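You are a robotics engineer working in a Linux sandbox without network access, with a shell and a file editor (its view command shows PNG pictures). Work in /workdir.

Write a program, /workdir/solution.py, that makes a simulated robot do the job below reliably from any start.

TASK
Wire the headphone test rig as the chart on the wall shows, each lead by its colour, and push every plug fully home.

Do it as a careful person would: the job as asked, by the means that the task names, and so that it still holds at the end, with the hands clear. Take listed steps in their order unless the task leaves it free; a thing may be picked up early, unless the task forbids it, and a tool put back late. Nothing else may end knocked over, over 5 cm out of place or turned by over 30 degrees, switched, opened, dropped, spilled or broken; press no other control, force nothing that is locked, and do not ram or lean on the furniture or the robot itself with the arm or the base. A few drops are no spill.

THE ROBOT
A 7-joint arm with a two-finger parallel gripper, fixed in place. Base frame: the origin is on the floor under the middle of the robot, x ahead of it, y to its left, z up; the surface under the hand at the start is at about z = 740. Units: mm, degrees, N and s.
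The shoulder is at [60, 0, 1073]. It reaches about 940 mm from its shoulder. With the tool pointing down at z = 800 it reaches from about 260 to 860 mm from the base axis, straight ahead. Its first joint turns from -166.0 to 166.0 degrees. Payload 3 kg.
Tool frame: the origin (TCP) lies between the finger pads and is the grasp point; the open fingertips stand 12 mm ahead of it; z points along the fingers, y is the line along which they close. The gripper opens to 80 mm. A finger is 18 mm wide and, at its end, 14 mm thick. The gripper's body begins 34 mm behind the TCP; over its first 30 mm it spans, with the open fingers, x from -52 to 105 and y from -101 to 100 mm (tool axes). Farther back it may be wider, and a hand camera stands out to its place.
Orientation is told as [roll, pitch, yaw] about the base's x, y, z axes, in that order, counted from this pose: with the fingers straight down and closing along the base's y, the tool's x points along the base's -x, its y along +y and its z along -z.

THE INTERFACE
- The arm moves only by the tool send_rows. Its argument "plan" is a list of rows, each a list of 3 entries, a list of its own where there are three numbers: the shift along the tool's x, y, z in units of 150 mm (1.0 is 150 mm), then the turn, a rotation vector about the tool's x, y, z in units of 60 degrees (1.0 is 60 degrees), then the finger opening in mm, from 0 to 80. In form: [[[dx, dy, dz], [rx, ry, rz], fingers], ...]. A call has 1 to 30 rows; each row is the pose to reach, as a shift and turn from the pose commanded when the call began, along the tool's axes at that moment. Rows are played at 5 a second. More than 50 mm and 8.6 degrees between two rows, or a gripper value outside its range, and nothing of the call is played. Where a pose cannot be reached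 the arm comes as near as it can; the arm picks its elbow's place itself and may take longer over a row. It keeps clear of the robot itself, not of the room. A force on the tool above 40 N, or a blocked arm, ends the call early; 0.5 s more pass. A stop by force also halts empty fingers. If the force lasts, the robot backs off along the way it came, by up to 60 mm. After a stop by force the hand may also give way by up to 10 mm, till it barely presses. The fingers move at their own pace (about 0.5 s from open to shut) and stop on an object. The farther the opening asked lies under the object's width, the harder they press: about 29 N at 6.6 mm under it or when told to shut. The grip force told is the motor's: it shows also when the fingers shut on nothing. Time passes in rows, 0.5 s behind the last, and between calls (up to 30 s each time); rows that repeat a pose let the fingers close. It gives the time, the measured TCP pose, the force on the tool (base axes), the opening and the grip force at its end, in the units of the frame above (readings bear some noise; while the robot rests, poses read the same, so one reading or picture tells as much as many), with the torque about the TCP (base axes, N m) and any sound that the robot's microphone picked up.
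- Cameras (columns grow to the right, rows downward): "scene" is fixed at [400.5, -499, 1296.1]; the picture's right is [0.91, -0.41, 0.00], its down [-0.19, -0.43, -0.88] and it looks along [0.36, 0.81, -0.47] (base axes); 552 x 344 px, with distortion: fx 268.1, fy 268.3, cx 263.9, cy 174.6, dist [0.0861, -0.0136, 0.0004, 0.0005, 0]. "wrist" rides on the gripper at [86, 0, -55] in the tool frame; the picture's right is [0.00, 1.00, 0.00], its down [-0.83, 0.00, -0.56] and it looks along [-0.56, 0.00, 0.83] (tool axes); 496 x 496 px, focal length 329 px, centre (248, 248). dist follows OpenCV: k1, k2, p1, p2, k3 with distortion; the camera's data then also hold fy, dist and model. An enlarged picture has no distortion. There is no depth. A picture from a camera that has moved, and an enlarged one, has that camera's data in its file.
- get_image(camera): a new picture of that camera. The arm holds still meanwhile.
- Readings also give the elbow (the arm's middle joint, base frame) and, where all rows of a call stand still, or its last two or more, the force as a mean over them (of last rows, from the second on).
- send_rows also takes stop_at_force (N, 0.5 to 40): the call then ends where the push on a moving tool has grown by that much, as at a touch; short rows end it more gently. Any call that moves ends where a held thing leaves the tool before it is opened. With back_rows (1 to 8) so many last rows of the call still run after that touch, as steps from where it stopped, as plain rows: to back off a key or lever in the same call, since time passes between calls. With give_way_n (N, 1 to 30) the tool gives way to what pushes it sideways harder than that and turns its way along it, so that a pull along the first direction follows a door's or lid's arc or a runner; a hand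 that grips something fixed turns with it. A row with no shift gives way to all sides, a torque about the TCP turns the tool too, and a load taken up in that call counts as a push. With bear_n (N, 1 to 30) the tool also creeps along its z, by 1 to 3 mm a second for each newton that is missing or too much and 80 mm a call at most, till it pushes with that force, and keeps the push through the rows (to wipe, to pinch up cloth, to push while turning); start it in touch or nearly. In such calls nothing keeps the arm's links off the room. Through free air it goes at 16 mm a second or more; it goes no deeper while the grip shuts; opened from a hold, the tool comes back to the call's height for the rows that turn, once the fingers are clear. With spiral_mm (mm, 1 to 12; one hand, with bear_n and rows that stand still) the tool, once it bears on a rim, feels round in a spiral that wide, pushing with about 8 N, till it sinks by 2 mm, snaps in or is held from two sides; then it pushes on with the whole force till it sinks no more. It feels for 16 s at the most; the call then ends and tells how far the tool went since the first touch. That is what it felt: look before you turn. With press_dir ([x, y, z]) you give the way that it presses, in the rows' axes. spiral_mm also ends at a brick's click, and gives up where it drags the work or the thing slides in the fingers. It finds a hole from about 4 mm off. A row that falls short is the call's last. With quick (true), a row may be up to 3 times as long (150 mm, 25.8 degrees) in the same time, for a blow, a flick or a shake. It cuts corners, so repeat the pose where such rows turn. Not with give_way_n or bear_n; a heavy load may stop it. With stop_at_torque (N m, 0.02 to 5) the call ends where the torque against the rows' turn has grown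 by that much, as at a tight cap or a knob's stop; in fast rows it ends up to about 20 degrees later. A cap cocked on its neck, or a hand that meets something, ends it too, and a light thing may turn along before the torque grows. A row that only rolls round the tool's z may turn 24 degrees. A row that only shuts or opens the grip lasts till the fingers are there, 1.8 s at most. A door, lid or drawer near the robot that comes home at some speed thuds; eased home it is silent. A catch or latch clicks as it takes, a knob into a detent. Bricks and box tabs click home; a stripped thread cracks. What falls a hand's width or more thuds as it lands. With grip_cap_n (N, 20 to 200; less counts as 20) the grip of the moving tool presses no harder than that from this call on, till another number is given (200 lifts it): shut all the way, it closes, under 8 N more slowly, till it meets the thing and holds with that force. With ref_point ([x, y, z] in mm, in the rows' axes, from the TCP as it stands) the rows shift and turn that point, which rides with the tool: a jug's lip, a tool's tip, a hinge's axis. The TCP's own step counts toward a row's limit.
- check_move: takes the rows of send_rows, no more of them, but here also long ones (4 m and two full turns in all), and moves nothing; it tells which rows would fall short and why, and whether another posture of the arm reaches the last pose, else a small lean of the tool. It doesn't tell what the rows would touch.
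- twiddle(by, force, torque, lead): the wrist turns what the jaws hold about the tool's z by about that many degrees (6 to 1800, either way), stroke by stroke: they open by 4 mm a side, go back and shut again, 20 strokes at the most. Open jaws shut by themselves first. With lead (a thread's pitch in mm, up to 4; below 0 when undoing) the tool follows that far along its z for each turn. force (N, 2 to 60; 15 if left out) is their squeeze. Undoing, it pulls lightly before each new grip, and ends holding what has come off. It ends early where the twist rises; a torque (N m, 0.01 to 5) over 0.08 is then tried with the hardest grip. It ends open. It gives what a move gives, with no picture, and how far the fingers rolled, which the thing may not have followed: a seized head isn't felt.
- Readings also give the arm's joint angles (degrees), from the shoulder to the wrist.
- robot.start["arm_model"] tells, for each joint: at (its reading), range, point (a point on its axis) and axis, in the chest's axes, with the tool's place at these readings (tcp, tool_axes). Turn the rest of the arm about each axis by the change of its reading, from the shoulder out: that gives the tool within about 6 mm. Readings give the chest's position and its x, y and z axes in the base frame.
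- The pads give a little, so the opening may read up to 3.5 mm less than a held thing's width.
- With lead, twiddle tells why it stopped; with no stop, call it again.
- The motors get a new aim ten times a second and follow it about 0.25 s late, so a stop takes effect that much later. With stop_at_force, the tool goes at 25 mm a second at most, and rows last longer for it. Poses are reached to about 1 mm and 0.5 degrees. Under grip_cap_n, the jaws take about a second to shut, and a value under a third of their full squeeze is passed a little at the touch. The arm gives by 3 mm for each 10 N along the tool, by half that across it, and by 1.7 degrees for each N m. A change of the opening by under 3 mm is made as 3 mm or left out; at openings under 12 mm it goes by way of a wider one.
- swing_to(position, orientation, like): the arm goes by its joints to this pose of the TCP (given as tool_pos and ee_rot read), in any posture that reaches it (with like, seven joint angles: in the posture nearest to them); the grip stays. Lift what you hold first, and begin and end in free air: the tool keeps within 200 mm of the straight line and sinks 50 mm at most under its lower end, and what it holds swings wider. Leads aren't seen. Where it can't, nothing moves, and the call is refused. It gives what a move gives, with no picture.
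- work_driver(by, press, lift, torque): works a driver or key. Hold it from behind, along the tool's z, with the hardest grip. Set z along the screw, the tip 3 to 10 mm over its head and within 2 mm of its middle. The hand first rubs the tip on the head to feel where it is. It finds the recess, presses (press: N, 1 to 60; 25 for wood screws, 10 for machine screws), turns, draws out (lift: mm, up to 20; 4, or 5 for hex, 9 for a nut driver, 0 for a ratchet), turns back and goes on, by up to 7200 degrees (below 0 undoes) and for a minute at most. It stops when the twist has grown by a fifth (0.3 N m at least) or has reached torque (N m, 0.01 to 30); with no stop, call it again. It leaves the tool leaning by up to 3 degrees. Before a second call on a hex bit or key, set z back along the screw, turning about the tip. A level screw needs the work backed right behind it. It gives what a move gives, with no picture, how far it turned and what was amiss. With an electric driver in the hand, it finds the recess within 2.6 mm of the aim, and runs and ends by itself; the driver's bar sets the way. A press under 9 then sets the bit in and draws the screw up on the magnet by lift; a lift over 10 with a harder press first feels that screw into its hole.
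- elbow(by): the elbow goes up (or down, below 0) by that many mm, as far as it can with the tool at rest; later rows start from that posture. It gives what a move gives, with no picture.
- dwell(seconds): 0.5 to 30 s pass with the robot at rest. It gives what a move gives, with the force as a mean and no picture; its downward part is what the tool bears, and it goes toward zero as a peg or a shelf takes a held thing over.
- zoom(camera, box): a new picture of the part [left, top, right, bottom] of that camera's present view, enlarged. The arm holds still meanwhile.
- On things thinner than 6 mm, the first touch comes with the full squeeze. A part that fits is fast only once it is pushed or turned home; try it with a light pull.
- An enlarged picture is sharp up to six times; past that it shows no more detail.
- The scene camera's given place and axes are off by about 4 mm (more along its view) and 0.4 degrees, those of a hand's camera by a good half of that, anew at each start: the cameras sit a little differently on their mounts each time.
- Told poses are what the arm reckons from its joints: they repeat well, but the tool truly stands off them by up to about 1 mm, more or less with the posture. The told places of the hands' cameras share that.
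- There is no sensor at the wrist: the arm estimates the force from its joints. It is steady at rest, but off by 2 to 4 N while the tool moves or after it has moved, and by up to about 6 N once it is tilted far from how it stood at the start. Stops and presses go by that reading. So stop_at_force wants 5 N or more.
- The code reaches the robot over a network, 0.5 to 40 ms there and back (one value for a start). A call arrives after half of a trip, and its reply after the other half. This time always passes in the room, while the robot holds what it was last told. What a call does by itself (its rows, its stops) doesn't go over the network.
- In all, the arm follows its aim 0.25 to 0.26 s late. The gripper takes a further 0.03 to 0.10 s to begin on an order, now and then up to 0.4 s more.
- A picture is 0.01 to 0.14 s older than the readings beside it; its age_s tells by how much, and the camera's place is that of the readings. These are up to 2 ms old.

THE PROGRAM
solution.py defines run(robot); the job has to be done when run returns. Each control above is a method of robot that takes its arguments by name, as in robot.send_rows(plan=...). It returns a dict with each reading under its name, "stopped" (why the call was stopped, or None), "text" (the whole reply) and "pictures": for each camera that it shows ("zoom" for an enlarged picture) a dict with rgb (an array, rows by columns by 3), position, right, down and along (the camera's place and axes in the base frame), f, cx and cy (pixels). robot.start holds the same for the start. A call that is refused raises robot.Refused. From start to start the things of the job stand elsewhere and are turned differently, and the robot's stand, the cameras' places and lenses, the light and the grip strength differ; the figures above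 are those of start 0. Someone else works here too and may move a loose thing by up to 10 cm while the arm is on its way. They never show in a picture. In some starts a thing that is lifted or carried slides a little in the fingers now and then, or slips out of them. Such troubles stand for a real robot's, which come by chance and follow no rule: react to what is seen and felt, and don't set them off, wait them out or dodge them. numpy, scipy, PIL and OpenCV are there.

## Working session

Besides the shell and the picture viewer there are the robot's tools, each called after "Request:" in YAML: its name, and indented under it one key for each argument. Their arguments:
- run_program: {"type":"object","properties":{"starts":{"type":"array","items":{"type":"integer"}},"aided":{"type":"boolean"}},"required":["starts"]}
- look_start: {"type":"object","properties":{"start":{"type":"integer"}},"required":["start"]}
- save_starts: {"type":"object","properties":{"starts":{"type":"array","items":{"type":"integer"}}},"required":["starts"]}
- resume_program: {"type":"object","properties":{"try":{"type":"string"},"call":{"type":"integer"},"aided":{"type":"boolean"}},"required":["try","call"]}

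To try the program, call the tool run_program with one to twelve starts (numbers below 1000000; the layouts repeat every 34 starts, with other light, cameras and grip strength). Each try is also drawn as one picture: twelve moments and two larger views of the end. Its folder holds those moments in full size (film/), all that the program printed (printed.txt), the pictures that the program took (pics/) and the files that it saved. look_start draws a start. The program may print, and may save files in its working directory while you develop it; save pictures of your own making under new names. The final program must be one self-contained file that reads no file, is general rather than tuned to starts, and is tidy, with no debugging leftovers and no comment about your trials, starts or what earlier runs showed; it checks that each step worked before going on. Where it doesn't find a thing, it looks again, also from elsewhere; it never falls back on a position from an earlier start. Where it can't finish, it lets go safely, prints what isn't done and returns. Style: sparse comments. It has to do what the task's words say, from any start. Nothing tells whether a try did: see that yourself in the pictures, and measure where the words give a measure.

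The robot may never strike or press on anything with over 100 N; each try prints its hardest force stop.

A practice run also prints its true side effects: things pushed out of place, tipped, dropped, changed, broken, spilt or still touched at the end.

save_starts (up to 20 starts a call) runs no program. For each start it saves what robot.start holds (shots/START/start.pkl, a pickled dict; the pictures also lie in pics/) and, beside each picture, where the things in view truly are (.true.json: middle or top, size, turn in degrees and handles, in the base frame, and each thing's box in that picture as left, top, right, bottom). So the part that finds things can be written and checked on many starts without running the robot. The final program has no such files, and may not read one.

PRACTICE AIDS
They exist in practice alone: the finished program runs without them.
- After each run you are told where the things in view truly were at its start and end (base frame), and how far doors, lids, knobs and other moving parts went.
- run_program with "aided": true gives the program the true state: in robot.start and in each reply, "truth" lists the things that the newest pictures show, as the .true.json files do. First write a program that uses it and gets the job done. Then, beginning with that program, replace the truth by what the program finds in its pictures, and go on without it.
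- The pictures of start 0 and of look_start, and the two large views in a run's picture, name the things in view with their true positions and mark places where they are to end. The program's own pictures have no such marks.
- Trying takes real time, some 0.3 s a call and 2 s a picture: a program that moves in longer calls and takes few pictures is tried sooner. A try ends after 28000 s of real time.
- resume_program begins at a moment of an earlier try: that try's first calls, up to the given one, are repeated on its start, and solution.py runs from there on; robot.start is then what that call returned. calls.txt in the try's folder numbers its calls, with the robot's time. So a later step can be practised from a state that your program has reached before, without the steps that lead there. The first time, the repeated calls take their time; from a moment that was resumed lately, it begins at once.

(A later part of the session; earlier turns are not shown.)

```bash
cd /workdir && cat src/f_leads.py src/g_grasp.py
```

```text
TRACE_STEP = 4
LOOP_REACH = 162


def trace_cable(sights, plug, length=CABLE_LENGTH // 2):
    """Follows the cable from the boot by a beam search."""
    bends = np.radians([0, -4, 4, -9, 9, -16, 16])
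    paths = np.array([[[*plug.along(-BODY_HALF - BOOT)[:2], BENCH_Z + 3]]])
    angles, scores = np.radians([plug.yaw + 180]), np.zeros(1)
    for _ in range(length // TRACE_STEP):
        parent = np.repeat(np.arange(len(paths)), len(bends))
        bend = np.tile(bends, len(paths))
        angle = angles[parent] + bend
        way = np.column_stack([np.cos(angle), np.sin(angle), 0 * angle])
        ends = paths[parent, -1] + TRACE_STEP * way
        probes = ends + np.multiply.outer([-1.5, 0, 1.5], np.cross(UP, way))
        score = scores[parent] + tint_in(sights, plug.colour, probes).mean(0) - 4 * bend ** 2
        keep = np.argsort(-score)[:250]
        paths, angles, scores = np.concatenate([paths[parent[keep]], ends[keep, None]], 1), angle[keep], score[keep]
    return paths[0]


def far_end(sights, plug):
    """Where the lead's other plug has to be, going by the cable."""
    path = trace_cable(sights, plug, CABLE_LENGTH)
    axis = unit(path[-1] - path[-3])
    return plug.at(path[-1] + (BOOT + BODY_HALF) * axis, axis)


def tint_in(sights, colour, points):
    return np.max([tints.at(colour, points) * tints.view.shows(points) for tints in sights], 0)


class Lead:
    """An unfinished lead on the bench: its loose plugs, the left one first, and the cable behind each."""

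    def __init__(self, plugs, tails, hidden=False):
        self.colour, self.hidden = plugs[0].colour, hidden
        self.front = np.mean([plug.centre for plug in plugs], 0)
        self.bight = np.mean([tail[-1] for tail in tails], 0)
        left = np.cross(UP, self.front - self.bight + 20 * AHEAD)
        order = np.argsort([-plug.centre @ left for plug in plugs])
        self.plugs, self.tails = [plugs[k] for k in order], [tails[k] for k in order]
        self.points = np.concatenate(self.tails + [plug.spine() for plug in plugs])

    def moved(self, frame):
        return Lead([plug.moved(frame) for plug in self.plugs], [frame(tail) for tail in self.tails])

    def lies_under(self, other, sights):
        points = np.concatenate([ndimage.zoom(tail, (4, 1), order=1) for tail in self.tails])
        points = points[cKDTree(other.points).query(points)[0] < 8]
        return any(((tints.at(self.colour, points) < 0.3) & (tints.at(other.colour, points) > 0.7)).sum() > 1 for tints in sights)


def loop_distance(points, loops):
    """How far the points keep from the bench areas under finished leads, given by their socket pairs."""
    distance = np.full(len(points), 500.0)
    for left, right in (SOCKET_Y[pair] for pair in loops):
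        half = (left - right) / 2 + CABLE_RADIUS
        away = np.hypot(np.minimum(points[:, 0] + LOOP_REACH - half, 0), points[:, 1] - (left + right) / 2)
        distance = np.minimum(distance, away - half)
    return distance.min()


def partner_after(plug, socket):
    """Where a plug will lie once the other end of its lead is in the socket: drawn in if far off, and splayed."""
    anchor = np.array([-40, SOCKET_Y[socket], plug.centre[2]])
    offset = plug.centre - anchor
    offset *= min(1, 200 / np.linalg.norm(offset))
    return plug.at(anchor + offset, unit(offset * [1, 0.9, 0] + 150 * AHEAD))


class Site:
    """What is round a lead: the loops of finished leads, and the other leads on the bench."""

    def __init__(self, loops, others):
        self.loops = loops
        self.tree = cKDTree(np.concatenate([lead.points[:, :2] for lead in others] + [[[1e4, 0]]]))

    def nearest(self, points):
        return self.tree.query(points[:, :2])[0]

    def covered(self, plug):
        """From 0 to 1: how surely a loop hangs in the way of taking this plug."""
        return ramp(loop_distance(plug.footprint(), self.loops), 10, -4)

    def cost(self, plug):
        x, y, _ = plug.centre
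        crowding = ramp(self.nearest(plug.spine()).min(), 26, 7)
        edges = 3 * ramp(x, -115, -50) + 8 * ramp(x, -240, -300) + 6 * ramp(y, -330, -390) + 6 * ramp(y, 350, 410)
        return 8 * self.covered(plug) + ramp(loop_distance(plug.footprint(), self.loops), 35, 10) + 2.5 * crowding + edges


def sequence(lead, sockets, end):
    """The poses that the lead's plugs will be taken from, beginning with its left (0) or right (-1) one."""
    return [lead.plugs[end]] + [partner_after(plug, sockets[end]) for plug in lead.plugs if plug is not lead.plugs[end]]


def wiring_cost(lead, sockets, end, site):
    plugs = sequence(lead, sockets, end)
    crossing = ramp((plugs[-1].centre[1] - SOCKET_Y[sockets[end]]) * (1 if end else -1), 90, 10)
    return sum(map(site.cost, plugs)) + 4 * crossing * (len(plugs) > 1)


def towing(lead, hitch, pull):
    """How the lead moves when its cable is drawn along at the hitch: like a trailer."""
    trailer = (hitch - lead.front) * [1, 1, 0]
    before = np.radians(wrap(bearing(trailer) - bearing(pull)))
    after = 2 * np.arctan(np.tan(before / 2) * np.exp(-np.linalg.norm(pull) / np.linalg.norm(trailer)))
    R = turn(UP * np.degrees(after - before))
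    return Frame(R, hitch + pull - R @ hitch)
FINGER_TIP, FINGER_HALF, FINGER_THICK = 12, 9, 14
CABLE_OPENING = 16
DEEPEST = 11.3  # how far toward the fingertips a plug may sit


def block(xs, ys, zs, cell):
    axes = [np.linspace(low, high, int((high - low) / cell) + 2) for low, high in (xs, ys, zs)]
    return plane_grid(*axes).reshape(-1, 3)


def shell(xs, ys, zs, cell=9):
    points = block(xs, ys, zs, cell)
    return points[(np.isin(points[:, 0], xs) | np.isin(points[:, 1], ys) | (points[:, 2] == zs[1]))]


HAND = np.concatenate([shell((-22, 22), (-101, 101), (-85, -33)), shell((-52, -22), (-60, 30), (-85, -41)),
                       shell((22, 105), (-25, 25), (-85, -43))])


@functools.cache
def finger_points(inner, outer, zs, cell):
    one = block((-FINGER_HALF, FINGER_HALF), (inner, outer), zs, cell)
    return np.concatenate([one, one * [1, -1, 1]])


def hand_points(opening):
    return np.concatenate([HAND, finger_points(opening / 2, opening / 2 + 18, (-33, FINGER_TIP), 9)])


def obstacles(seated):
    """Upright blocks (x from, x to, y from, y to, top): the rig, its ear couplers, the next table's tray, seated plugs."""
    fixed = [(0, BOX_DEPTH, -RIG_HALF, RIG_HALF, BOX_TOP), (26, 90, -174, -21, BOX_TOP + 18),
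             (-320, -60, -800, -472, BENCH_Z + 56)]
    return np.array(fixed + [(-45, 0, y - 7, y + 7, SOCKET_Z + 7) for y in SOCKET_Y[list(seated)]])


def clearance(points, blocks):
    x, y, z = points.T[:, :, None]
    x0, x1, y0, y1, top = blocks.T
    return np.max([x0 - x, x - x1, y0 - y, y - y1, z - top], 0).min()


class Clutter:
    """Where leads lie or hang round a place: all that has a lead's colour in every view that shows it."""

    def __init__(self, sights, middle, span):
        axis = np.arange(-span, span + 1.0)
        self.corner = middle[:2] - span - 0.5
        self.grid = plane_grid(middle[0] + axis, middle[1] + axis, BENCH_Z + np.arange(2, 56, 4))
        spots = [(tints.view.project(self.grid), tints.view.shows(self.grid)) for tints in sights]
        known = sum(seen.astype(int) for _, seen in spots) >= 2
        self.solid = {}
        for colour in COLOURS:
            votes = [np.where(seen, sample(tints.map(colour), uv), 1) for tints, (uv, seen) in zip(sights, spots)]
            self.solid[colour] = (np.min(votes, 0) > 0.5) & known
        self.update()

    def update(self):
        self.plan = np.any(list(self.solid.values()), (0, 3)).astype(np.float32)

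    def leave_out(self, plug):
        offset = self.grid - plug.centre
        along = offset @ plug.axis
        aside = np.abs(offset @ unit(np.cross(UP, plug.axis)))
        inside = (along > -BODY_HALF - BOOT - 10) & (along < BODY_HALF + plug.pin + 2) & (aside < plug.radius + 1.5)
        for colour in (plug.colour, 'white'):
            self.solid[colour] &= ~inside
        self.update()

    def over_pin(self, plug):
        pin = plug.along(np.arange(BODY_HALF - 4, BODY_HALF + plug.pin + 3))
        return self.at(pin + np.multiply.outer([-10, 0, 10], heading(plug.yaw + 90))[:, None]).sum() > 4

    def at(self, points):
        return sample(self.plan, (points[..., :2] - self.corner)[..., ::-1], fill=0)


class Grasp:
    """Where the tool takes a plug, with which opening, and how the plug then lies in the tool frame."""

    def __init__(self, plug, back, skew, pitch, roll, play):
        a = np.radians(abs(wrap(2 * skew)) / 2)
        self.opening = 2 * (plug.radius / np.cos(a) + FINGER_HALF * np.tan(a) + play)
        R = tool_axes(roll, pitch, plug.yaw + skew)
        drop = np.abs(R[2]) @ [FINGER_HALF, self.opening / 2 + FINGER_THICK, FINGER_TIP]
        spot = plug.along(-back)
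        self.depth = max(BENCH_Z + 1 + drop - spot[2], 6) / -R[2, 2]
        self.tool = Frame(R, spot - self.depth * R[:, 2])
        axis = unit(turn(UP * wrap(2 * skew) / 2) @ plug.axis @ R * [1, 0, 1])
        self.held = plug.at(UP * self.depth + back * axis, axis)


def placing(held, tip, roll):
    """The tool pose that holds the plug level and square to the panels, with its tip at a place."""
    R = turn(AHEAD * roll) @ tool_axes(0, np.degrees(np.arctan2(-held.axis[2], -held.axis[0])), 0)
    return Frame(R, tip - R @ held.tip)


def pose_cost(arm, tool, opening, blocks):
    """How near a pose comes to the arm's full stretch and to the things round the hand; infinite if too near."""
    reach = arm.spare_reach(tool)
    if reach < 5:
        return np.inf
    room = min(clearance(tool(hand_points(opening)), blocks), tool(HAND)[:, 2].min() - BENCH_Z)
    return max(25 - reach, 0) * 0.12 + max(7 - room, 0) * 0.5 if room > 2 else np.inf


def plan_seat(arm, held, socket, blocks):
    """Gives (cost, roll): rolling the hand about the plug, toward the shoulder, gains reach at far sockets."""
    tip = held.seated(socket).tip
    side = np.sign(tip[1] - arm.rig.inverse()(arm.shoulder)[1])
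    best = (np.inf, 0)
    for roll in 0, 4, 8, 11, 14:
        if roll * 0.12 < best[0]:
            best = min(best, (roll * 0.12 + pose_cost(arm, placing(held, tip, side * roll), 2 * held.radius, blocks), side * roll))
    return best


def plan_grasp(arm, plug, blocks, socket=None, clutter=None):
    """The best grasp, or None; with a socket, one that also lets the plug be seated there."""
    options = sorted((abs(back - 4) * 0.15 + (skew / 20) ** 2 + abs(pitch + 8) * 0.06 + abs(roll) * 0.3 + (5 - play) * 0.3,
                      back, skew, pitch, roll, play)
                     for back in (4, 0, 8, 11) for skew in (0, -12, 12, -24, 24, -36, 36)
                     for pitch in (-8, -2, -14, -20, -27, -35) for roll in (0, -6, 6) for play in (5, 3))
    least, best = np.inf, None
    for cost, *option in options:
        if cost >= least:
            break
        grasp = Grasp(plug, *option)
        if grasp.depth > DEEPEST or not arm.can_turn_to(grasp.tool):
            continue
        if clutter:
            swept = clutter.at(grasp.tool(finger_points(plug.radius + 1, grasp.opening / 2, (0, FINGER_TIP), 1.5)))
            under = clutter.at(grasp.tool(finger_points(grasp.opening / 2, grasp.opening / 2 + FINGER_THICK, (0, FINGER_TIP), 2)))
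            cost += 25 * swept.mean() + 12 * under.mean() + 2 * under.max() * max(grasp.depth - 8, 0)
        if cost < least:
            cost += pose_cost(arm, grasp.tool, grasp.opening, blocks)
        if cost < least and socket is not None:
            cost += plan_seat(arm, grasp.held, socket, blocks)[0]
        if cost < least:
            least, best = cost, grasp
            grasp.note = (round(cost, 1), option)  # dbg
    return best


def plan_rest(arm, grasp, anchor, site, blocks):
    """The tool pose that lays a held plug down on a free spot near where it was taken."""
    def cost(tool):
        plug = grasp.held.moved(tool)
        strain = 0 if anchor is None else ramp(np.linalg.norm(plug.centre - anchor), 170, 230)
        return site.cost(plug) + np.linalg.norm(tool.p - grasp.tool.p) / 60 + 8 * strain + pose_cost(arm, tool, grasp.opening, blocks)

    span = np.arange(-90, 91, 15)
    return min((grasp.tool.shifted(shift) for shift in plane_grid(span, span, [3]).reshape(-1, 3)), key=cost)


def cable_grasps(arm, lead, site, blocks, tried):
    """Upright poses that take the lead by its cable, as (cost, tool, length of cable to the plug), best first."""
    grasps, hand = [], hand_points(CABLE_OPENING)
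    tips = finger_points(0, CABLE_OPENING / 2 + FINGER_THICK, (FINGER_TIP, FINGER_TIP), 4)
    whole = len(lead.plugs) == 2
    for tail in lead.tails:
        for k, flip in itertools.product(range(len(tail) * 2 // 3 if whole else 4, len(tail) - 1), (0, 180)):
            tool = pose([*tail[k, :2], BENCH_Z + FINGER_TIP], bearing(tail[k - 1] - tail[k + 1]) + flip)
            if arm.can_turn_to(tool) and arm.spare_reach(tool) > 5 and clearance(tool(hand), blocks) > 3:
                cost = ((len(tail) - k) * 0.15 if whole else k * 0.06) + abs(wrap(bearing(tool.R[:, 1]) - 90)) / 200
                cost += 5 * ramp(site.nearest(tool(tips)).min(), 10, 2) + 4 * ramp(loop_distance(tool(tips), site.loops), 12, 0)
                cost += sum(2 * ramp(np.linalg.norm(tool.p - place), 25, 10) for place in tried)
                grasps.append((cost + 10 * ramp(tool.p[0], -315, -335), tool, k * TRACE_STEP))
    return sorted(grasps, key=lambda grasp: grasp[0])


def plan_tow(arm, lead, sockets, anchor, site, later, blocks, tried):
    """Where to take the cable and where to draw it, so that the plugs come to lie free. Gives two poses, or None.

    anchor is where the cable leaves the lead's seated plug, if there is one; later are the loops yet to be made."""
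    best = (np.inf, None)
    for first_cost, tool, length in cable_grasps(arm, lead, site, blocks, tried)[:12:4]:
        trailer = unit((tool.p - lead.front) * [1, 1, 0])
        for distance, veer in itertools.product(range(30, 220, 15), range(-90, 91, 10)):
            pull = distance * heading(bearing(trailer) + veer)
            motion = towing(lead, tool.p, pull)
            goal = motion @ tool
            if goal.p[0] < -350 or not -380 < goal.p[1] < 400:
                continue
            if anchor is not None and np.linalg.norm(goal.p - anchor) > CABLE_LENGTH - length - 35:
                continue
            moved = lead.moved(motion)
            cost = first_cost + distance / 100 + (veer / 70) ** 2 + ramp(goal.p[0], -315, -350)
            cost += min(wiring_cost(moved, sockets, end, site) for end in (0, -1)) + 0.5 * sum(map(site.cost, moved.plugs))
            cost += 0.5 * sum(map(later.covered, moved.plugs)) + 8 * np.mean(site.nearest(moved.points) < 12)
            if (cost < best[0] and arm.can_turn_to(goal) and arm.spare_reach(goal) > 5
                    and abs(arm.wrist_turn(goal) - arm.wrist_turn(tool)) < 150
                    and clearance(goal(hand_points(CABLE_OPENING)), blocks) > 3):
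                best = (cost, (tool, goal))
                note = [(p.centre[:2].round(), round(p.yaw)) for p in moved.plugs], length, round(first_cost, 1), round(cost, 1)  # dbg
    trace('tow', best[1] and note)
    return best[1]
```

```bash
cd /workdir && cat src/e_plugs.py src/z_test.py; sed -n 85,125p src/z_fault.py; cat sm.sh lg.sh build.sh; ls tries | tail -20
```

```text
BODY_HALF, BOOT = 14, 10
CABLE_RADIUS, CABLE_LENGTH = 2, 280


class Plug:
    """A plug: the centre of its coloured body, and its axis toward the pin."""

    def __init__(self, colour, wide, centre=(0, 0, 0), axis=(1, 0, 0)):
        self.colour, self.wide = colour, wide
        self.radius, self.pin = (7, 30) if wide else (6, 14)
        self.centre, self.axis = np.array(centre, float), np.array(axis, float)

    def at(self, centre, axis):
        return Plug(self.colour, self.wide, centre, axis)

    def moved(self, frame):
        return self.at(frame(self.centre), frame.R @ self.axis)

    def seated(self, socket):
        return self.at(socket_place(socket) - BODY_HALF * AHEAD, AHEAD)

    def along(self, distance):
        return self.centre + np.multiply.outer(distance, self.axis)

    def spine(self):
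        return self.along(np.linspace(-BODY_HALF - BOOT, BODY_HALF + self.pin, 12))

    def footprint(self):
        """The plug's ends and the outsides of the fingers that take it."""
        aside = (self.radius + 16) * heading(self.yaw + 90)
        return np.array([self.tip, self.along(-BODY_HALF - BOOT), self.along(-4) + aside, self.along(-4) - aside])

    @property
    def tip(self):
        return self.along(BODY_HALF + self.pin)

    @property
    def yaw(self):
        return bearing(self.axis)


class Tints:
    """Per pixel of a view, from 0 to 1: how much it is of each lead's colour, and how dark."""

    def __init__(self, view, wood):
        self.view = view
        smooth = cv2.GaussianBlur(view.rgb, (0, 0), 0.8)
        self.chroma = chroma(smooth) - chroma(wood).astype(np.float32)
        self.level = smooth.max(-1) / np.float32(wood.max())
        self.maps = {'dark': ramp(self.level, 0.55, 0.3)}

    def map(self, colour):
        if colour not in self.maps:
            goal = np.array(COLOURS[colour], np.float32)
            share = self.chroma @ goal / (goal @ goal)
            cosine = self.chroma @ unit(goal) / np.maximum(np.linalg.norm(self.chroma, axis=-1), 1e-3)
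            like = ramp(share, 0.2, 0.75) * ramp(cosine, 0.85, 0.94)
            if colour == 'white':
                like *= ramp(share, 2.0, 1.5) * ramp(self.level, 0.35, 0.5)
            if colour == 'blue':
                like *= ramp(share, 0.38, 0.5)
            self.maps[colour] = like.astype(np.float32)
        return self.maps[colour]

    def at(self, colour, points):
        return sample(self.map(colour), self.view.project(points), fill=0)


def plug_scores(tints, kind, centres, axes):
    """For each pose: how well the body matches, and how well the boot and the cable behind it."""
    ray = unit(centres - tints.view.camera.p)
    across = unit(np.cross(axes, ray))
    slant = np.minimum(np.abs((axes * ray).sum(-1, keepdims=True)), 0.9)
    end = BODY_HALF + 2.5 + kind.radius * slant / np.sqrt(1 - slant ** 2)

    def mean(colour, alongs, asides):
        return np.mean([tints.at(colour, centres + a * axes + b * across) for a in alongs for b in asides], 0)

    colour, r, stops = kind.colour, kind.radius, np.linspace(-0.85, 0.85, 6) * BODY_HALF
    body = (mean(colour, stops, (-0.6 * r, 0, 0.6 * r)) - 0.6 * mean(colour, stops, (-r - 2.5, r + 2.5))
            - 0.4 * mean(colour, (-end, end), (-0.6 * r, 0.6 * r)))
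    cable = np.max([mean(colour, -BODY_HALF - BOOT - np.array([3, 6, 9]), [b]) for b in (-2, 0, 2)], 0)
    tail = (mean('dark', -BODY_HALF - np.array([3, 5, 7]), (-1.5, 1.5)) + cable) / 2
    return body, tail


def find_plugs(tints, kind):
    """The plugs of one colour that lie on the bench in this view, best first."""
    view = tints.view
    grid = plane_grid(np.arange(-340, 160, 1.5), np.arange(-520, 480, 1.5), [BENCH_Z + kind.radius])
    thick = cv2.blur(tints.at(kind.colour, grid), (5, 5))
    places = grid[(thick > 0.65) & (cv2.blur(thick, (21, 21)) < 0.85)]
    places = places[view.shows(places, 10) & ((places[:, 0] < -4) | (np.abs(places[:, 1]) > RIG_HALF + 4))]
    yaws = np.array([heading(yaw) for yaw in range(0, 360, 10)])
    centres, axes = np.repeat(places, len(yaws), 0), np.tile(yaws, (len(places), 1))
    body, tail = plug_scores(tints, kind, centres, axes)
    score = np.where((body > 0.6) & (tail > 0.35), body + 0.5 * tail, 0)
    plugs = []
    while score.any():
        best = score.argmax()
        plugs.append(kind.at(centres[best], axes[best]))
        trace('  found', kind.colour, centres[best].round(), round(plugs[-1].yaw), body[best].round(2), tail[best].round(2))
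        offset = centres - centres[best]
        score[np.hypot(offset @ axes[best] / 2.5, offset @ np.cross(UP, axes[best])) < 9] = 0
    return plugs


def outline(plug, view, swell=0.0):
    """The body's sides and front, and where the cable enters the boot: (points, ways along, ways out of the colour)."""
    ray = unit(plug.centre - view.camera.p)
    across = unit(np.cross(plug.axis, ray))
    over = np.cross(plug.axis, across)
    radius, parts = plug.radius + swell, []
    for side in (-1, 1):
        parts += [(plug.along(a) + side * radius * across, plug.axis, side * across)
                  for a in np.linspace(-0.85, 0.85, 10) * BODY_HALF]
    bulge = over * np.sign(ray @ plug.axis)
    for a in np.radians(np.arange(30, 151, 15)):
        parts.append((plug.along(BODY_HALF + swell) + radius * (np.cos(a) * across + np.sin(a) * bulge),
                      np.cos(a) * bulge - np.sin(a) * across, plug.axis))
    parts += [(plug.along(-BODY_HALF - BOOT) + CABLE_RADIUS * over + b * across, across, plug.axis)
              for b in np.linspace(-0.8, 0.8, 5)]
    return np.array(parts).transpose(1, 0, 2)


def find_outline(tints, plug, span):
    """Looks for the body's edge within `span` of its outline. Gives (pixels, edge normals, weights)."""
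    view = tints.view
    points, along, outward = outline(plug, view)
    uv, normal = edge_normals(view, points, along, outward)
    scale = view.focal[0] / ((plug.centre - view.camera.p) @ view.camera.R[:, 2])
    steps = np.arange(-span - 1, span + 1.01, 0.1)
    profile = sample(tints.map(plug.colour), uv[:, None] + scale * steps[:, None] * normal[:, None])
    place, drop = peak_of(-ndimage.gaussian_filter1d(profile, 5, order=1, mode='nearest')[:, 10:-10])
    found = uv + scale * (0.1 * place - span)[:, None] * normal
    inside = ((uv > 3) & (uv < view.size - 3)).all(-1)
    return found, normal / scale, ramp(drop, 0.012, 0.035) * inside


def fit_plug(sights, plug, slack, spans=(4, 2, 1.2)):
    """Fits the plug's pose to its outline in the views.

    slack tells how far it may be off: along, aside, in height, in yaw and in tilt.
    Gives (plug, share of the outline that was found where the fit puts it)."""
    aside = unit(np.cross(UP, plug.axis))
    ways = np.array([plug.axis, aside, np.cross(plug.axis, aside)])
    slack = np.concatenate([slack, [0.25]])

    def posed(x):
        return plug.at(plug.centre + x[:3] @ ways, unit(plug.axis + np.radians(x[3:5]) @ ways[1:]))

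    def errors(x, edges):
        return np.array([((tints.view.project(outline(posed(x), tints.view, x[5])[0]) - uv) * normal).sum(1)
                         for tints, (uv, normal, _) in zip(sights, edges)])

    def misfit(z, edges, weights):
        e = errors(z * slack, edges) / 0.3
        return np.concatenate([z, (weights * np.sign(e) * np.sqrt(np.log1p(e ** 2))).ravel()])

    z = np.zeros(6)
    for span in spans:
        edges = [find_outline(tints, posed(z * slack), span) for tints in sights]
        weights = np.array([edge[2] for edge in edges])
        z = least_squares(misfit, z, args=(edges, weights), xtol=1e-3, ftol=1e-3, max_nfev=15).x
    good = (np.abs(errors(z * slack, edges)) < 0.7) * weights
    trace('  fit', plug.colour, (z * slack).round(1), good.mean(1).round(2))
    return posed(z * slack), good.mean(1).min()
DBG = {}


def trace(*a):
    line = ' '.join(str(x) for x in a)
    job = DBG.get('job')
    with open('log.txt', 'a') as f:
        f.write('%6.1f #%d %s\n' % (job.arm.reading['t'] if job else 0, DBG.get('n', 0), line))
    if line.startswith('FAULT'):
        print(line[:70])


def compare(label, plug):
    job, best = DBG['job'], None
    for t in DBG.get('truth') or []:
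        if t['name'] == plug.colour + ' plug':
            a = np.radians(t.get('tilt', 0))
            ax = heading(t['yaw'] + 90) * np.sin(a) - UP * np.cos(a)
            q = plug.at(np.array(t['centre']) - ax * (10 if plug.wide else 2), ax).moved(job.arm.rig.inverse())
            if best is None or np.linalg.norm(q.centre - plug.centre) < np.linalg.norm(best.centre - plug.centre):
                best = q
    tilt = lambda p: np.degrees(np.arcsin(p.axis[2]))
    s = '%s %s yaw %.0f tilt %.1f' % (label, plug.centre.round(1), plug.yaw, tilt(plug))
    if best is not None and np.linalg.norm(best.centre - plug.centre) < 30:
        s += ' | err %s yaw %.1f | true z %.1f tilt %.0f' % ((plug.centre - best.centre).round(1), wrap(plug.yaw - best.yaw), best.centre[2], tilt(best))
    trace(s)


class Spy:
    def __init__(self, robot):
        self._r, self.start, self.Refused = robot, robot.start, robot.Refused

    def __getattr__(self, name):
        def call(**kw):
            r = getattr(self._r, name)(**kw)
            DBG['n'] = DBG.get('n', 0) + 1
            if r.get('pictures'):
                DBG['truth'] = r.get('truth')
                arm = DBG['job'].arm
                DBG.setdefault('pics', []).append(dict(n=DBG['n'], name=name, truth=r.get('truth'), rig=(arm.rig.R, arm.rig.p), err=(arm.mount_error.R, arm.mount_error.p),
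                                                       mount=(arm.mount.R, arm.mount.p), gap=arm.reading['finger_gap'], wood=DBG['job'].wood))
            if name == 'send_rows':
                heard = [l for l in r['text'].splitlines() if 'heard' in l]
                if (heard or r['stopped']) and 'spiral_mm' not in kw:
                    trace('NOTE', heard, r['stopped'])
                DBG.setdefault('joints', []).append(r['joint angles'])
            return r
        return call


def run(robot):
    import pickle
    DBG.clear()
    job = DBG['job'] = Job(Spy(robot))
    try:
        job.work()
        job.finish()
    finally:
        pickle.dump({k: v for k, v in DBG.items() if k != 'job'}, open('dbg.pkl', 'wb'))
        print('seated', len(job.seated))


def show_scan(job):
    g = plane_grid(np.arange(40, -360, -1.5), np.arange(450, -450, -1.5), [BENCH_Z + 3])
    best = np.full(g.shape[:2], 1e9)
    im = np.zeros(g.shape, np.uint8)
    for t in job.sights:
        d = np.where(t.view.shows(g), np.linalg.norm(g - t.view.camera.p, axis=-1), 2e9)
        m = d < best
        im[m] = sample(t.view.rgb, t.view.project(g))[m]
        best = np.minimum(best, d)
    px = lambda p: (int((450 - p[1]) / 1.5), int((40 - p[0]) / 1.5))
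    for lead in job.leads.values():
        for tail, plug in zip(lead.tails, lead.plugs):
            for p in tail[::3]:
                cv2.circle(im, px(p), 1, (0, 0, 0), -1)
            cv2.line(im, px(plug.centre), px(plug.tip), (255, 0, 255), 1)
    cv2.putText(im, str(DBG['n']), (3, 16), 0, 0.55, (255, 0, 255), 2)
    DBG.setdefault('scans', []).append(im)


def show_grasp(clutter, grasp, plug):
    im = cv2.resize((np.dstack([clutter.plan] * 3) * 255).astype(np.uint8), None, fx=2, fy=2, interpolation=cv2.INTER_NEAREST)
    pts = np.concatenate([grasp.tool(finger_points(grasp.opening / 2, grasp.opening / 2 + 14, (12, 12), 3)), plug.spine()])
    for q in ((pts[:, :2] - clutter.corner) * 2).astype(int):
        cv2.circle(im, (int(q[1]), int(q[0])), 1, (255, 0, 0), -1)
    im = im[::-1, ::-1].copy()
    cv2.putText(im, str(DBG['n']), (3, 16), 0, 0.55, (255, 0, 255), 2)
    DBG.setdefault('grasps', []).append(im)
    for q in ((pts[:, :2] - clutter.corner) * 2).astype(int):
        cv2.circle(im, (int(q[1]), int(q[0])), 1, (255, 0, 0), -1)
    im = im[::-1, ::-1].copy()
    cv2.putText(im, str(DBG['n']), (3, 16), 0, 0.55, (255, 0, 255), 2)
    DBG.setdefault('grasps', []).append(im)


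_carry, _pick = Job.carry, Job.pick


def rng():
    if 'rng' not in DBG:
        DBG['rng'] = np.random.default_rng(int(DBG['job'].robot.start['pictures']['wrist']['rgb'].sum()))
    return DBG['rng']


def faulty_carry(self, held, socket, roll):
    arm, u = self.arm, rng().random()
    if u < 0.3:
        clear = arm.aim.shifted(AHEAD * min(-60 - arm.aim.p[0], 0))
        before = placing(held, socket_place(socket) - 18 * AHEAD, roll)
        path = arm.path([clear, before.shifted(UP * 30), before], 20)
        k = int(rng().integers(1, len(path) + 1))
        arm.play(path[:k])
        trace('FAULT drop', held.colour, socket, k, len(path), arm.tool.p.round())
        arm.grip(24)
        arm.play([arm.aim] * 2)
        arm.grip(0)
        raise Blocked('fault')
    if u < 0.45:
        tilt, shift = rng().uniform(-14, 14), rng().uniform(-1, 1, 3) * [6, 0, 3]
        trace('FAULT slide', held.colour, socket, round(tilt), shift.round(1))
        held = held.at(held.centre + shift, turn(LEFT * tilt) @ held.axis)
    return _carry(self, held, socket, roll)


Job.carry = faulty_carry
#!/bin/bash
# summary of the runs with a prefix
for d in /workdir/runs/$1_start*; do r=$(basename $d); echo "--- $r tows $(grep -c FETCH $d/log.txt) slides $(grep -c 'slide back' $d/log.txt)"
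./lg.sh $r "SETBACK|NOTE \['|NOTE put|left the tool|limit|FAULT|hidden \['|not seen" 120
./lg.sh $r "RESULT" 110 | awk '{n++; if ($6>1.6||$6<-1.6||$7<0.5) printf "%s%s%s:%s/%s ", $2,substr($4,1,1),$5,$6,$7} END {print n " results"}'; done; date
#!/bin/bash
grep -E "${2:-==|grasp|RESULT|SETBACK|NOTE|FETCH|tow |order}" /workdir/runs/$1/log.txt | sed -E 's/np\.float(64|32)//g; s/array//g; s/stopped in row.*it sank.*//; s/\(the readings.*//; s/ +/ /g' | cut -c1-${3:-150}
#!/bin/bash
cd /workdir; : > solution.py
for f in src/[a-y]_*.py ${1:-src/z_test.py}; do cat $f >> solution.py; printf '\n\n' >> solution.py; done
python3 -m py_compile solution.py; datels: cannot access 'tries': No such file or directory
```

```bash
cd /workdir && cat dbg.py sc.py ms.py; ls; cat src/b_rig.py src/d_chart.py
```

```text
import sys,glob,os
from util import *
def trace(*a): os.environ.get("V") and print(*a)
def compare(*a): pass
for f in sorted(glob.glob('/workdir/src/[a-y]_*.py')): exec(open(f).read())
def pics(run):
    d=pickle.load(open(f'runs/{run}/dbg.pkl','rb'))
    fs=sorted(glob.glob(f'runs/{run}/pics/*.png'),key=lambda f:int(os.path.basename(f).split('_')[0]))[2:]
    return {p['n']:dict(p,file=f) for p,f in zip(d['pics'],fs)}
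def getview(p):
    pic=load(p['file']); t=Frame(*p['rig']).inverse()@told_camera(pic)
    return View(pic,t@Frame(*p['err']),t@Frame(*p['mount']).inverse(),p['gap'])
def label(im,s,size):
    im=cv2.resize(im,(size,size),interpolation=cv2.INTER_AREA); cv2.putText(im,str(s),(3,16),0,0.55,(255,0,255),2); return im
if __name__=='__main__' and sys.argv[2] in('scans','grasps'):
    ims=pickle.load(open(f'runs/{sys.argv[1]}/dbg.pkl','rb'))[sys.argv[2]]
    if len(sys.argv)>3: ims=eval('ims[%s]'%sys.argv[3])
    if sys.argv[2]=='scans': montage(ims,4 if len(ims)>9 else 3,'view/m.png',(420,187) if len(ims)>9 else (550,245))
    else: montage(ims,7,'view/m.png')
elif __name__=='__main__':
    P=pics(sys.argv[1]); sel=sys.argv[2]; size=int(sys.argv[3]) if len(sys.argv)>3 else 330
    if sel=='full': ns=[n for n in P if P[n]['name']=='get_image' and n>14]
    elif '-' in sel: a,b=map(int,sel.split('-')); ns=[n for n in P if a<=n<=b]
    else: ns=[int(x) for x in sel.split(',')]
    montage([label(load(P[n]['file'])['rgb'],n,size) for n in ns],min(len(ns),1660//size),'view/m.png')
# sc.py run:slice ...
from dbg import *
ims=[]
for a in sys.argv[1:]:
    r,sl=a.split('@'); S=pickle.load(open(f'runs/{r}/dbg.pkl','rb'))['scans']
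    ns=[int(l.split()[1][1:]) for l in open(f'runs/{r}/log.txt') if ' scan ' in l]
    for part in sl.split(','):
        lo,hi=map(int,(part+'-'+part).split('-')[:2]); ims+=[S[k] for k,n in enumerate(ns) if lo<=n<=hi]
montage(ims,4 if len(ims)>9 else 3,'view/m.png',(420,187) if len(ims)>9 else (550,245))
# ms.py size run:n,n run:n ...
from dbg import *
size=int(sys.argv[1]); ims=[]
for a in sys.argv[2:]:
    r,ns=a.split(':'); P=pics(r)
    for n in ns.split(','):
        if '-' in n: lo,hi=map(int,n.split('-')); ks=[k for k in P if lo<=k<=hi]
        else: ks=[min(P,key=lambda k:abs(k-int(n)))]
        ims+=[label(load(P[k]['file'])['rgb'],f"{r.split('start')[1]}:{k}",size) for k in ks]
montage(ims,min(len(ims),1660//size),'view/m.png')
__pycache__
base.py
build.sh
dbg.py
ed.py
exp_head.py
lg.sh
m1.py
ms.py
partner.npy
pics
rigs.pkl
runs
sc.py
shots
sm.sh
solution.py
src
start0
t1.py
t2.py
t_chart0.py
t_col.py
t_inhand.py
t_pad.py
t_pad2.py
t_partner.py
t_plug.py
t_reach.py
t_reach2.py
t_reach3.py
t_rig.py
t_tray.py
t_wb.py
util.py
view
def find_rig(views):
    """Matches the row of pale, black, teal and grey box tops. Gives (score up to 1, rig frame in the base)."""
    cell = 6.0
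    axis = np.arange(-1200, 1201, cell)
    grid = plane_grid(axis, axis, [BOX_TOP])
    maps = np.zeros((4,) + grid.shape[:2], np.float32)
    count = np.zeros(grid.shape[:2], np.float32)
    for view in views:
        seen = view.shows(grid)
        rgb = sample(cv2.GaussianBlur(view.rgb, (0, 0), 1), view.project(grid))
        c = chroma(rgb)
        warmth = c[..., 0] - c[..., 1]
        level = rgb.max(-1) / np.percentile(view.rgb.max(-1), 85)
        teal = ramp(-warmth, 0.3, 0.45) * ramp(-c[..., 0], 0.15, 0.28) * ramp(c[..., 1], 0.55, 0.42)
        plain = ramp(np.abs(warmth), 0.34, 0.22)
        wood = ramp(warmth, 0.25, 0.4) * ramp(level, 0.35, 0.55)
        maps += seen * (np.stack([plain * ramp(level, 0.55, 0.75), plain * ramp(level, 0.72, 0.52), teal, wood]) - 0.3)
        count += seen
    maps /= np.maximum(count, 1) * 0.7
    span = np.arange(-62, 63) * cell
    offsets = plane_grid(span, span, [0.0])
    best = (-1.0, None)
    for yaw in range(-120, 121, 3):
        x, y = offsets @ heading(yaw), offsets @ heading(yaw + 90)
        row = (x > 0) & (x < BOX_DEPTH)
        parts = [row & (np.abs(y) > 202) & (np.abs(y) < RIG_HALF), row & (y > 6) & (y < 190),
                 row & (y < -6) & (y > -190), (x < -90) & (x > -200) & (np.abs(y) < 250)]
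        score = sum(weight * cv2.filter2D(layer, -1, (part / part.sum()).astype(np.float32))
                    for weight, layer, part in zip((0.25, 0.25, 0.4, 0.1), maps, parts))
        ahead = grid @ heading(yaw)
        score[(ahead < 350) | (np.hypot(grid[..., 0], grid[..., 1]) > 900)] = -1
        at = np.unravel_index(score.argmax(), score.shape)
        if score[at] > best[0]:
            best = (float(score[at]), Frame(turn(UP * yaw), grid[at] * [1, 1, 0]))
    return best
# Chroma of each lead, counted from that of the bench's wood.
COLOURS = {'white': (-0.16, 0.29), 'red': (0.89, 0.15), 'blue': (-0.57, 0.89),
           'yellow': (-0.02, -0.91), 'green': (-0.73, -0.20), 'orange': (0.41, -0.41)}
WALL_X = 260


def wood_colour(views):
    bench = plane_grid(np.arange(-300, -20, 8), np.arange(-400, 400, 8), [BENCH_Z])
    return np.median(np.concatenate([sample(view.rgb, view.project(bench[view.shows(bench)])) for view in views]), 0)


def read_chart(view, wood):
    """Finds the chart's row of dots, spaced like the sockets and two of a colour. Gives {colour: its two sockets}, or None."""
    cell = 1.5
    wall = plane_grid([WALL_X], np.arange(-450, 450, cell), np.arange(BOX_TOP, BOX_TOP + 450, cell))
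    rgb = cv2.GaussianBlur(sample(view.rgb, view.project(wall)), (0, 0), 1.5)
    logs = cv2.blur(np.log(rgb + 20), (5, 5))
    contrast = np.minimum(*(np.linalg.norm(logs - np.roll(logs, side, 0), axis=-1) for side in (-9, 9)))
    contrast = np.where(view.shows(wall), np.minimum(contrast, 1.2), -20)
    tints = chroma(rgb) - chroma(wood)
    nearest = np.linalg.norm(tints[..., None, :] - np.array(list(COLOURS.values())), axis=-1).argmin(-1)
    layers = np.dstack([contrast] + [nearest == k for k in range(len(COLOURS))])
    best, wiring = 5, None
    for scale in np.arange(0.5, 0.9, 0.01):
        dots = np.round((SOCKET_Y - SOCKET_Y[-1]) * scale / cell).astype(int)
        sums = sum(layers[dot:len(layers) - dots[0] + dot] for dot in dots)
        score = sums[..., 0] * (sums[..., 1:] == 2).all(-1)
        if score.max() > best:
            best, (across, height) = score.max(), np.unravel_index(score.argmax(), score.shape)
            row = nearest[across + dots, height]
            wiring = {colour: np.flatnonzero(row == k).tolist() for k, colour in enumerate(COLOURS)}
    return wiring
```

```bash
cd /workdir && ./sm.sh 015 | cut -c1-140 | head -120
```

```text
--- 015_start12 tows 3 slides 1
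 36.1 #23 FAULT slide white 0 0 [-4. 0. 0.6]
 55.9 #28 NOTE ['heard: snap'] None
 77.7 #44 FAULT drop white 2 3 5 [-51. 161. 824.]
 77.7 #45 NOTE ['heard: thud'] None
 80.9 #47 SETBACK white fault
 98.9 #60 FAULT drop white 2 4 5 [-55. 161. 810.]
 102.1 #63 SETBACK white fault
 120.6 #76 FAULT drop white 2 1 4 [-60. 171. 827.]
 120.6 #77 NOTE ['heard: thud'] None
 123.8 #79 SETBACK white fault
 141.2 #91 FAULT slide white 2 8 [-2.9 0. -1.9]
 143.1 #93 SETBACK white the plug has slid in the fingers
 143.1 #93 NOTE put down [-46. 175. 756.] [-121. 175. 759.]
 234.6 #151 FAULT slide orange 9 -5 [-1.8 0. 2.7]
 280.7 #176 FAULT drop red 3 7 13 [-72. 193. 824.]
 283.9 #179 SETBACK red fault
 332.3 #213 NOTE [] stopped in row 5: the force on the tool passed its limit at 40 N 
 495.3 #308 FAULT drop green 8 14 14 [ -52. -119. 794.]
 498.5 #311 SETBACK green fault
 519.8 #325 FAULT slide green 8 -7 [-3.5 -0. -0.9]
24 results
--- 015_start13 tows 9 slides 2
 38.1 #24 FAULT drop white 0 9 10 [-51. 274. 808.]
 41.2 #27 SETBACK white fault
 65.8 #44 FAULT drop orange 11 2 7 [ -70. -232. 825.]
 69.0 #47 SETBACK orange fault
 94.4 #64 FAULT drop white 0 3 5 [-52. 273. 825.]
 94.4 #65 NOTE ['heard: thud'] None
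 97.6 #67 SETBACK white fault
 151.2 #104 FAULT drop orange 9 1 7 [ -98. -172. 827.]
 151.2 #105 NOTE ['heard: thud'] None
 154.5 #107 SETBACK orange fault
 173.3 #120 FAULT drop orange 9 5 8 [ -58. -161. 824.]
 176.5 #123 SETBACK orange fault
 194.8 #136 FAULT drop orange 9 3 4 [ -53. -161. 810.]
 198.0 #139 SETBACK orange fault
 216.6 #151 FAULT slide orange 9 12 [3.4 0. 1.2]
 247.4 #165 RESULT orange 9 not seen
 251.7 #168 SETBACK orange the fingers did not close on the plug alone
 297.6 #201 NOTE ['heard: snap'] None
 327.0 #221 FAULT drop white 0 2 6 [-58. 265. 827.]
 327.0 #222 NOTE ['heard: thud'] None
 330.0 #224 SETBACK white fault
 354.8 #240 FAULT slide blue 4 6 [ 3.6 -0. 2.4]
 357.5 #242 SETBACK blue the plug has slid in the fingers
 357.5 #242 NOTE put down [-70. -35. 754.] [-115. -35. 757.]
 410.4 #274 NOTE ['heard: snap'] None
 449.9 #303 NOTE ['heard: snap'] None
 508.0 #343 FAULT drop blue 6 1 8 [-90. -69. 826.]
 511.2 #346 SETBACK blue fault
 661.7 #436 FAULT drop red 3 6 14 [-91. 221. 824.]
 661.7 #437 NOTE ['heard: thud'] None
 664.9 #439 SETBACK red fault
 740.0 #483 SETBACK green the fingers did not close on the cable alone
 750.8 #492 SETBACK green the fingers did not close on the cable alone
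 755.4 #496 SETBACK green the hand has no room at the plug
 775.9 #511 SETBACK green the hand has no room at the plug
 796.0 #526 SETBACK green the hand has no room at the plug
 816.0 #541 SETBACK green the hand has no room at the plug
 871.9 #575 FAULT slide red 1 0 [-3. -0. 2.3]
#165o9:not/seen #188o9:7.9/0.85 #197o9:6.1/0.97 #270w0:6.6/0.93 #279w0:1.9/0.89 #368b6:0.9/0.46 #619b6:0.9/0.49 #623o9:2.1/1.0 #625o9:2.1/1.
--- 015_start14 tows 5 slides 3
 65.0 #44 FAULT drop white 2 2 5 [-71. 168. 826.]
 68.2 #47 SETBACK white fault
 86.4 #60 FAULT drop white 2 5 6 [-56. 161. 811.]
 89.7 #63 SETBACK white fault
 106.5 #75 FAULT slide white 2 4 [-0.5 0. 1.4]
 108.5 #77 SETBACK white the plug has slid in the fingers
 108.5 #77 NOTE put down [-44. 158. 755.] [-119. 158. 758.]
 135.0 #91 FAULT slide white 2 -11 [-1. 0. 2.2]
 225.2 #152 FAULT drop blue 6 1 13 [-160. -82. 827.]
 228.4 #155 SETBACK blue fault
 314.7 #209 FAULT slide green 10 -2 [ 3.7 -0. -1.7]
 376.1 #244 FAULT slide yellow 7 -8 [-2.7 0. -0.3]
 412.8 #265 FAULT drop yellow 5 7 14 [-109. 58. 825.]
 415.8 #268 SETBACK yellow fault
 477.9 #303 FAULT drop yellow 5 13 14 [-68. 36. 808.]
 481.2 #306 SETBACK yellow fault
 499.3 #318 FAULT slide yellow 5 -6 [ 5. 0. -2.7]
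 538.5 #341 FAULT drop red 3 13 13 [-51. 119. 793.]
 541.8 #344 SETBACK red fault
 566.6 #359 FAULT drop red 3 4 4 [-55. 119. 796.]
 569.9 #362 SETBACK red fault
 617.4 #389 FAULT slide orange 9 6 [ 4.9 0. -0.9]
 620.9 #391 SETBACK orange the plug has slid in the fingers
 620.9 #391 NOTE put down [-220. -246. 755.] [-220. -246. 758.]
 643.1 #398 SETBACK red the pose is out of reach
 645.5 #401 SETBACK red the pose is out of reach
 648.0 #404 SETBACK red the pose is out of reach
 650.4 #407 SETBACK red the pose is out of reach
 652.9 #410 SETBACK red the pose is out of reach
 655.3 #413 SETBACK red the pose is out of reach
 657.7 #416 SETBACK red the pose is out of reach
 660.2 #419 SETBACK red the pose is out of reach
 662.6 #422 SETBACK red the pose is out of reach
 665.1 #425 SETBACK red the pose is out of reach
 716.3 #458 FAULT drop orange 11 12 12 [ -51. -273. 793.]
 719.5 #461 SETBACK orange fault
 728.7 #469 SETBACK orange the hand has no room at the plug
#101w2:5.7/0.68 #110w2:7.2/0.87 #177b6:0.2/0.47 12 results
--- 015_start16 tows 7 slides 2
 36.8 #24 FAULT drop white 0 8 8 [-51. 273. 794.]
 39.9 #27 SETBACK white fault
 65.4 #44 FAULT drop orange 11 7 8 [ -50. -273. 809.]
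 68.6 #47 SETBACK orange fault
 94.4 #62 SETBACK white the fingers did not close on the plug alone
 150.4 #99 FAULT drop orange 11 4 5 [ -53. -273. 810.]
 153.6 #102 SETBACK orange fault
 239.5 #158 FAULT slide yellow 5 -8 [-1. 0. -0.5]
 344.5 #218 FAULT drop green 10 2 14 [-149. -302. 825.]
 347.6 #221 SETBACK green fault
 365.6 #233 FAULT slide green 10 12 [ 2.7 -0. -2.3]
 397.2 #247 RESULT green 10 not seen
 401.5 #250 SETBACK green the fingers did not close on the plug alone
 436.2 #273 NOTE [] stopped in row 6: the held thing left the tool; the commanded pose is now the measured one
 438.4 #273 SETBACK green the lead is caught or has slipped
 477.4 #297 FAULT drop green 10 9 14 [ -96. -204. 823.]
 480.5 #300 SETBACK green fault
 580.4 #367 FAULT slide white 2 10 [-1.2 0. 2.7]
```

```bash
cd /workdir && ./lg.sh 015_start12 "." 170 | awk '{n=substr($2,2)+0; if (n>=200 && n<=222) print}' | grep -v found; echo; ./lg.sh 015_start16 "." 170 | awk '{n=substr($2,2)+0; if (n>=228 && n<=285) print}' | grep -v "found\| fit "
```

```text
 319.0 #200 push [-2.000e-01 7.700e+01 7.849e+02] [-23.2 0.9 5.1] heard: snap
 323.4 #205 fit blue [ 0.4 -0. 0. 0.1 0. 0.5] [0.81]
 323.4 #205 seated [-13.6 77. 785. ] yaw 0 tilt 0.0 | err [0. 1.1 0. ] yaw 0.2 | true z 785.0 tilt -0
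 323.4 #205 RESULT blue 4 -0.4 0.81 0.77 1.0 0 heard: snap
 325.6 #207 fit blue [ 0.7 -0.6 -0. -2.1 0. 0. ] [0.79]
 325.6 #207 fit yellow [-0.2 1. -0. -0.5 -0. 0.2] [0.64]
 325.6 #207 fit yellow [-1.5 0.3 0. 0. -0. 0.3] [0.75]
 325.6 #207 fit green [ 0.6 -0.3 -0. 2.3 -0. -0.4] [0.88]
 325.6 #207 scan 1 hidden [] missing []
 325.6 #207 order [('blue', 1)] 0.0 under []
 325.6 #207 == blue 6 [(([-115., -96.]), -62)] [0] 0.5
 325.6 #207 overhead [-115.2 -96.5 747. ] yaw -62 tilt 0.0 | err [ 0.3 0.3 -1. ] yaw 0.1 | true z 748.0 tilt -0
 325.6 #207 rough (0.4, [4, 0, -14, 0, 5])
 330.6 #211 fit blue [ 0.4 2. 0.2 0.4 -0.3 0. ] [1. 1.]
 330.6 #211 stereo [-113.3 -95.9 747.2] yaw -62 tilt -0.3 | err [ 2.2 0.8 -0.8] yaw 0.4 | true z 748.0 tilt -0
 330.6 #211 fit blue [ 0.1 0. -0. -0. -0. 0. ] [1.]
 330.6 #211 grasp ((0.4), [4, 0, -14, 0, 5])
 332.3 #213 NOTE [] stopped in row 5: the force on the tool passed its limit at 40 N 
 334.2 #213 down [ 0.4 0.2 -1.1] [0.8 2.8 0.5]
 335.3 #214 gripped 13.8 [ 0.4 0.2 -0.9] [1.1 2.8 0.8]
 342.0 #216 carried 13.5 [ 1.7 0.4 -0.3] [22.2, 41.9, 13.0, 107.9, -16.5, 17.8, 0.9]
 342.0 #217 carried [-62. -34.9 784.8] yaw 0 tilt 0.1 | err [1.3 0.8 0.3] yaw 0.1 | true z 784.5 tilt 3
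 342.0 #217 fit blue [-3.3 0.2 0.6 -0.8 1.9 0.5] [0.94]
 342.0 #217 carried fit [-65.3 -34.7 785.4] yaw -1 tilt 2.0 | err [-2. 1. 1.] yaw -0.6 | true z 784.5 tilt 3
 349.5 #219 spiral [-2.3 0. 0.2] [-0.4 0.8 -1. ] heard: snap 
 351.0 #220 push [ -2.1 -35.1 785. ] [-23.3 1.5 5.6] heard: snap

 357.8 #229 stereo [-127.7 -291.1 747.7] yaw -67 tilt -3.3 | err [-0.5 -1.2 0.5] yaw 1.6 | true z 747.1 tilt -4
 357.8 #229 grasp ((0.4), [4, 12, -8, 0, 5])
 360.9 #231 down [ 0.1 -0.3 -0.1] [-0.3 -0. 0.6]
 362.1 #232 gripped 10.7 [ 0. -0.4 -0.3] [-0.4 0.2 0.7]
 365.6 #233 FAULT slide green 10 12 [ 2.7 -0. -2.3]
 368.7 #234 carried 10.5 [-0.1 -1.3 -1.1] [24.0, 39.9, -3.4, 110.5, 56.8, 13.2, -76.8]
 368.7 #235 carried [ -46.1 -230.9 784.9] yaw -0 tilt 0.0 | err [-2.7 0.3 4.8] yaw -14.3 | true z 780.1 tilt 28
 388.2 #237 spiral [-9.3 -0.7 -7.3] [-2.4 0.1 -0.4] 
 389.7 #238 push [ -8.9 -232.1 776.9] [-19.2 3.8 1.2] 
 394.2 #243 seated [ -14.8 -231. 785. ] yaw -0 tilt 0.0
 395.6 #245 seated [ -16. -231. 785.] yaw 0 tilt 0.0
 397.2 #247 seated [ -18.9 -231. 785. ] yaw 0 tilt 0.0
 397.2 #247 RESULT green 10 not seen
 397.2 #247 rough ((0.5), [4, 0, -8, 0, 5])
 400.4 #249 down [ 0.2 -0.2 0.2] [0.4 0.1 0.3]
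 401.5 #250 gripped 0.0 [ 0.2 -0.2 0.2] [ 0.4 -0.1 0.3]
 401.5 #250 SETBACK green the fingers did not close on the plug alone
 405.8 #254 scan 1 hidden [] missing []
 405.8 #254 order [('green', 0)] 2.1 under []
 405.8 #254 tow ([(([-160., -140.]), -43)], 56, (4.9), (8.8))
 405.8 #254 FETCH green [-105. -206.] [-219. -86.] -17 -43
 410.9 #258 down -1.0 [-0.4 0.2 0.5] [0.6 0.1 0.5]
 422.6 #261 towed 2.7 [-0. -0. 6.]
 427.2 #265 scan 1 hidden [] missing []
 427.2 #265 order [('green', 1)] 2.0 under []
 427.2 #265 == green 10 [(([-175., -154.]), -70)] [0] 0.9
 427.2 #265 overhead [-174.7 -154.3 746. ] yaw -70 tilt -0.0 | err [-0.7 -0.2 -0. ] yaw -0.2 | true z 746.0 tilt -0
 427.2 #265 rough (0.0, [4, 0, -8, 0, 5])
 431.9 #269 stereo [-174.3 -156.3 747. ] yaw -70 tilt -0.1 | err [-0.3 -2.2 1. ] yaw -0.2 | true z 746.0 tilt -0
 431.9 #269 grasp ((0.0), [4, 0, -8, 0, 5])
 435.1 #271 down [-0.1 0.2 -0.3] [-1.2 -0.4 0.4]
 436.2 #272 gripped 10.7 [-0.1 0. -0.3] [-1.5 -0.2 0.4]
 436.2 #273 NOTE [] stopped in row 6: the held thing left the tool; the commanded pose is now the measured one
 438.4 #273 SETBACK green the lead is caught or has slipped
 443.8 #277 scan 1 hidden [] missing []
 443.8 #277 order [('green', 0)] 4.1 under []
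 443.8 #277 tow ([(([-203., -117.]), -46)], 16, (0.6), (1.4))
 443.8 #277 FETCH green [-184. -125.] [-231. -88.] -69 -46
 449.9 #281 down -0.5 [-0.4 0.2 1. ] [-0.2 -0.1 0.8]
 457.4 #284 towed 2.9 [0. 0. 6.]
```

```bash
cd /workdir && python3 sc.py 015_start13@470-560 && echo ok
```

```text
ok
```

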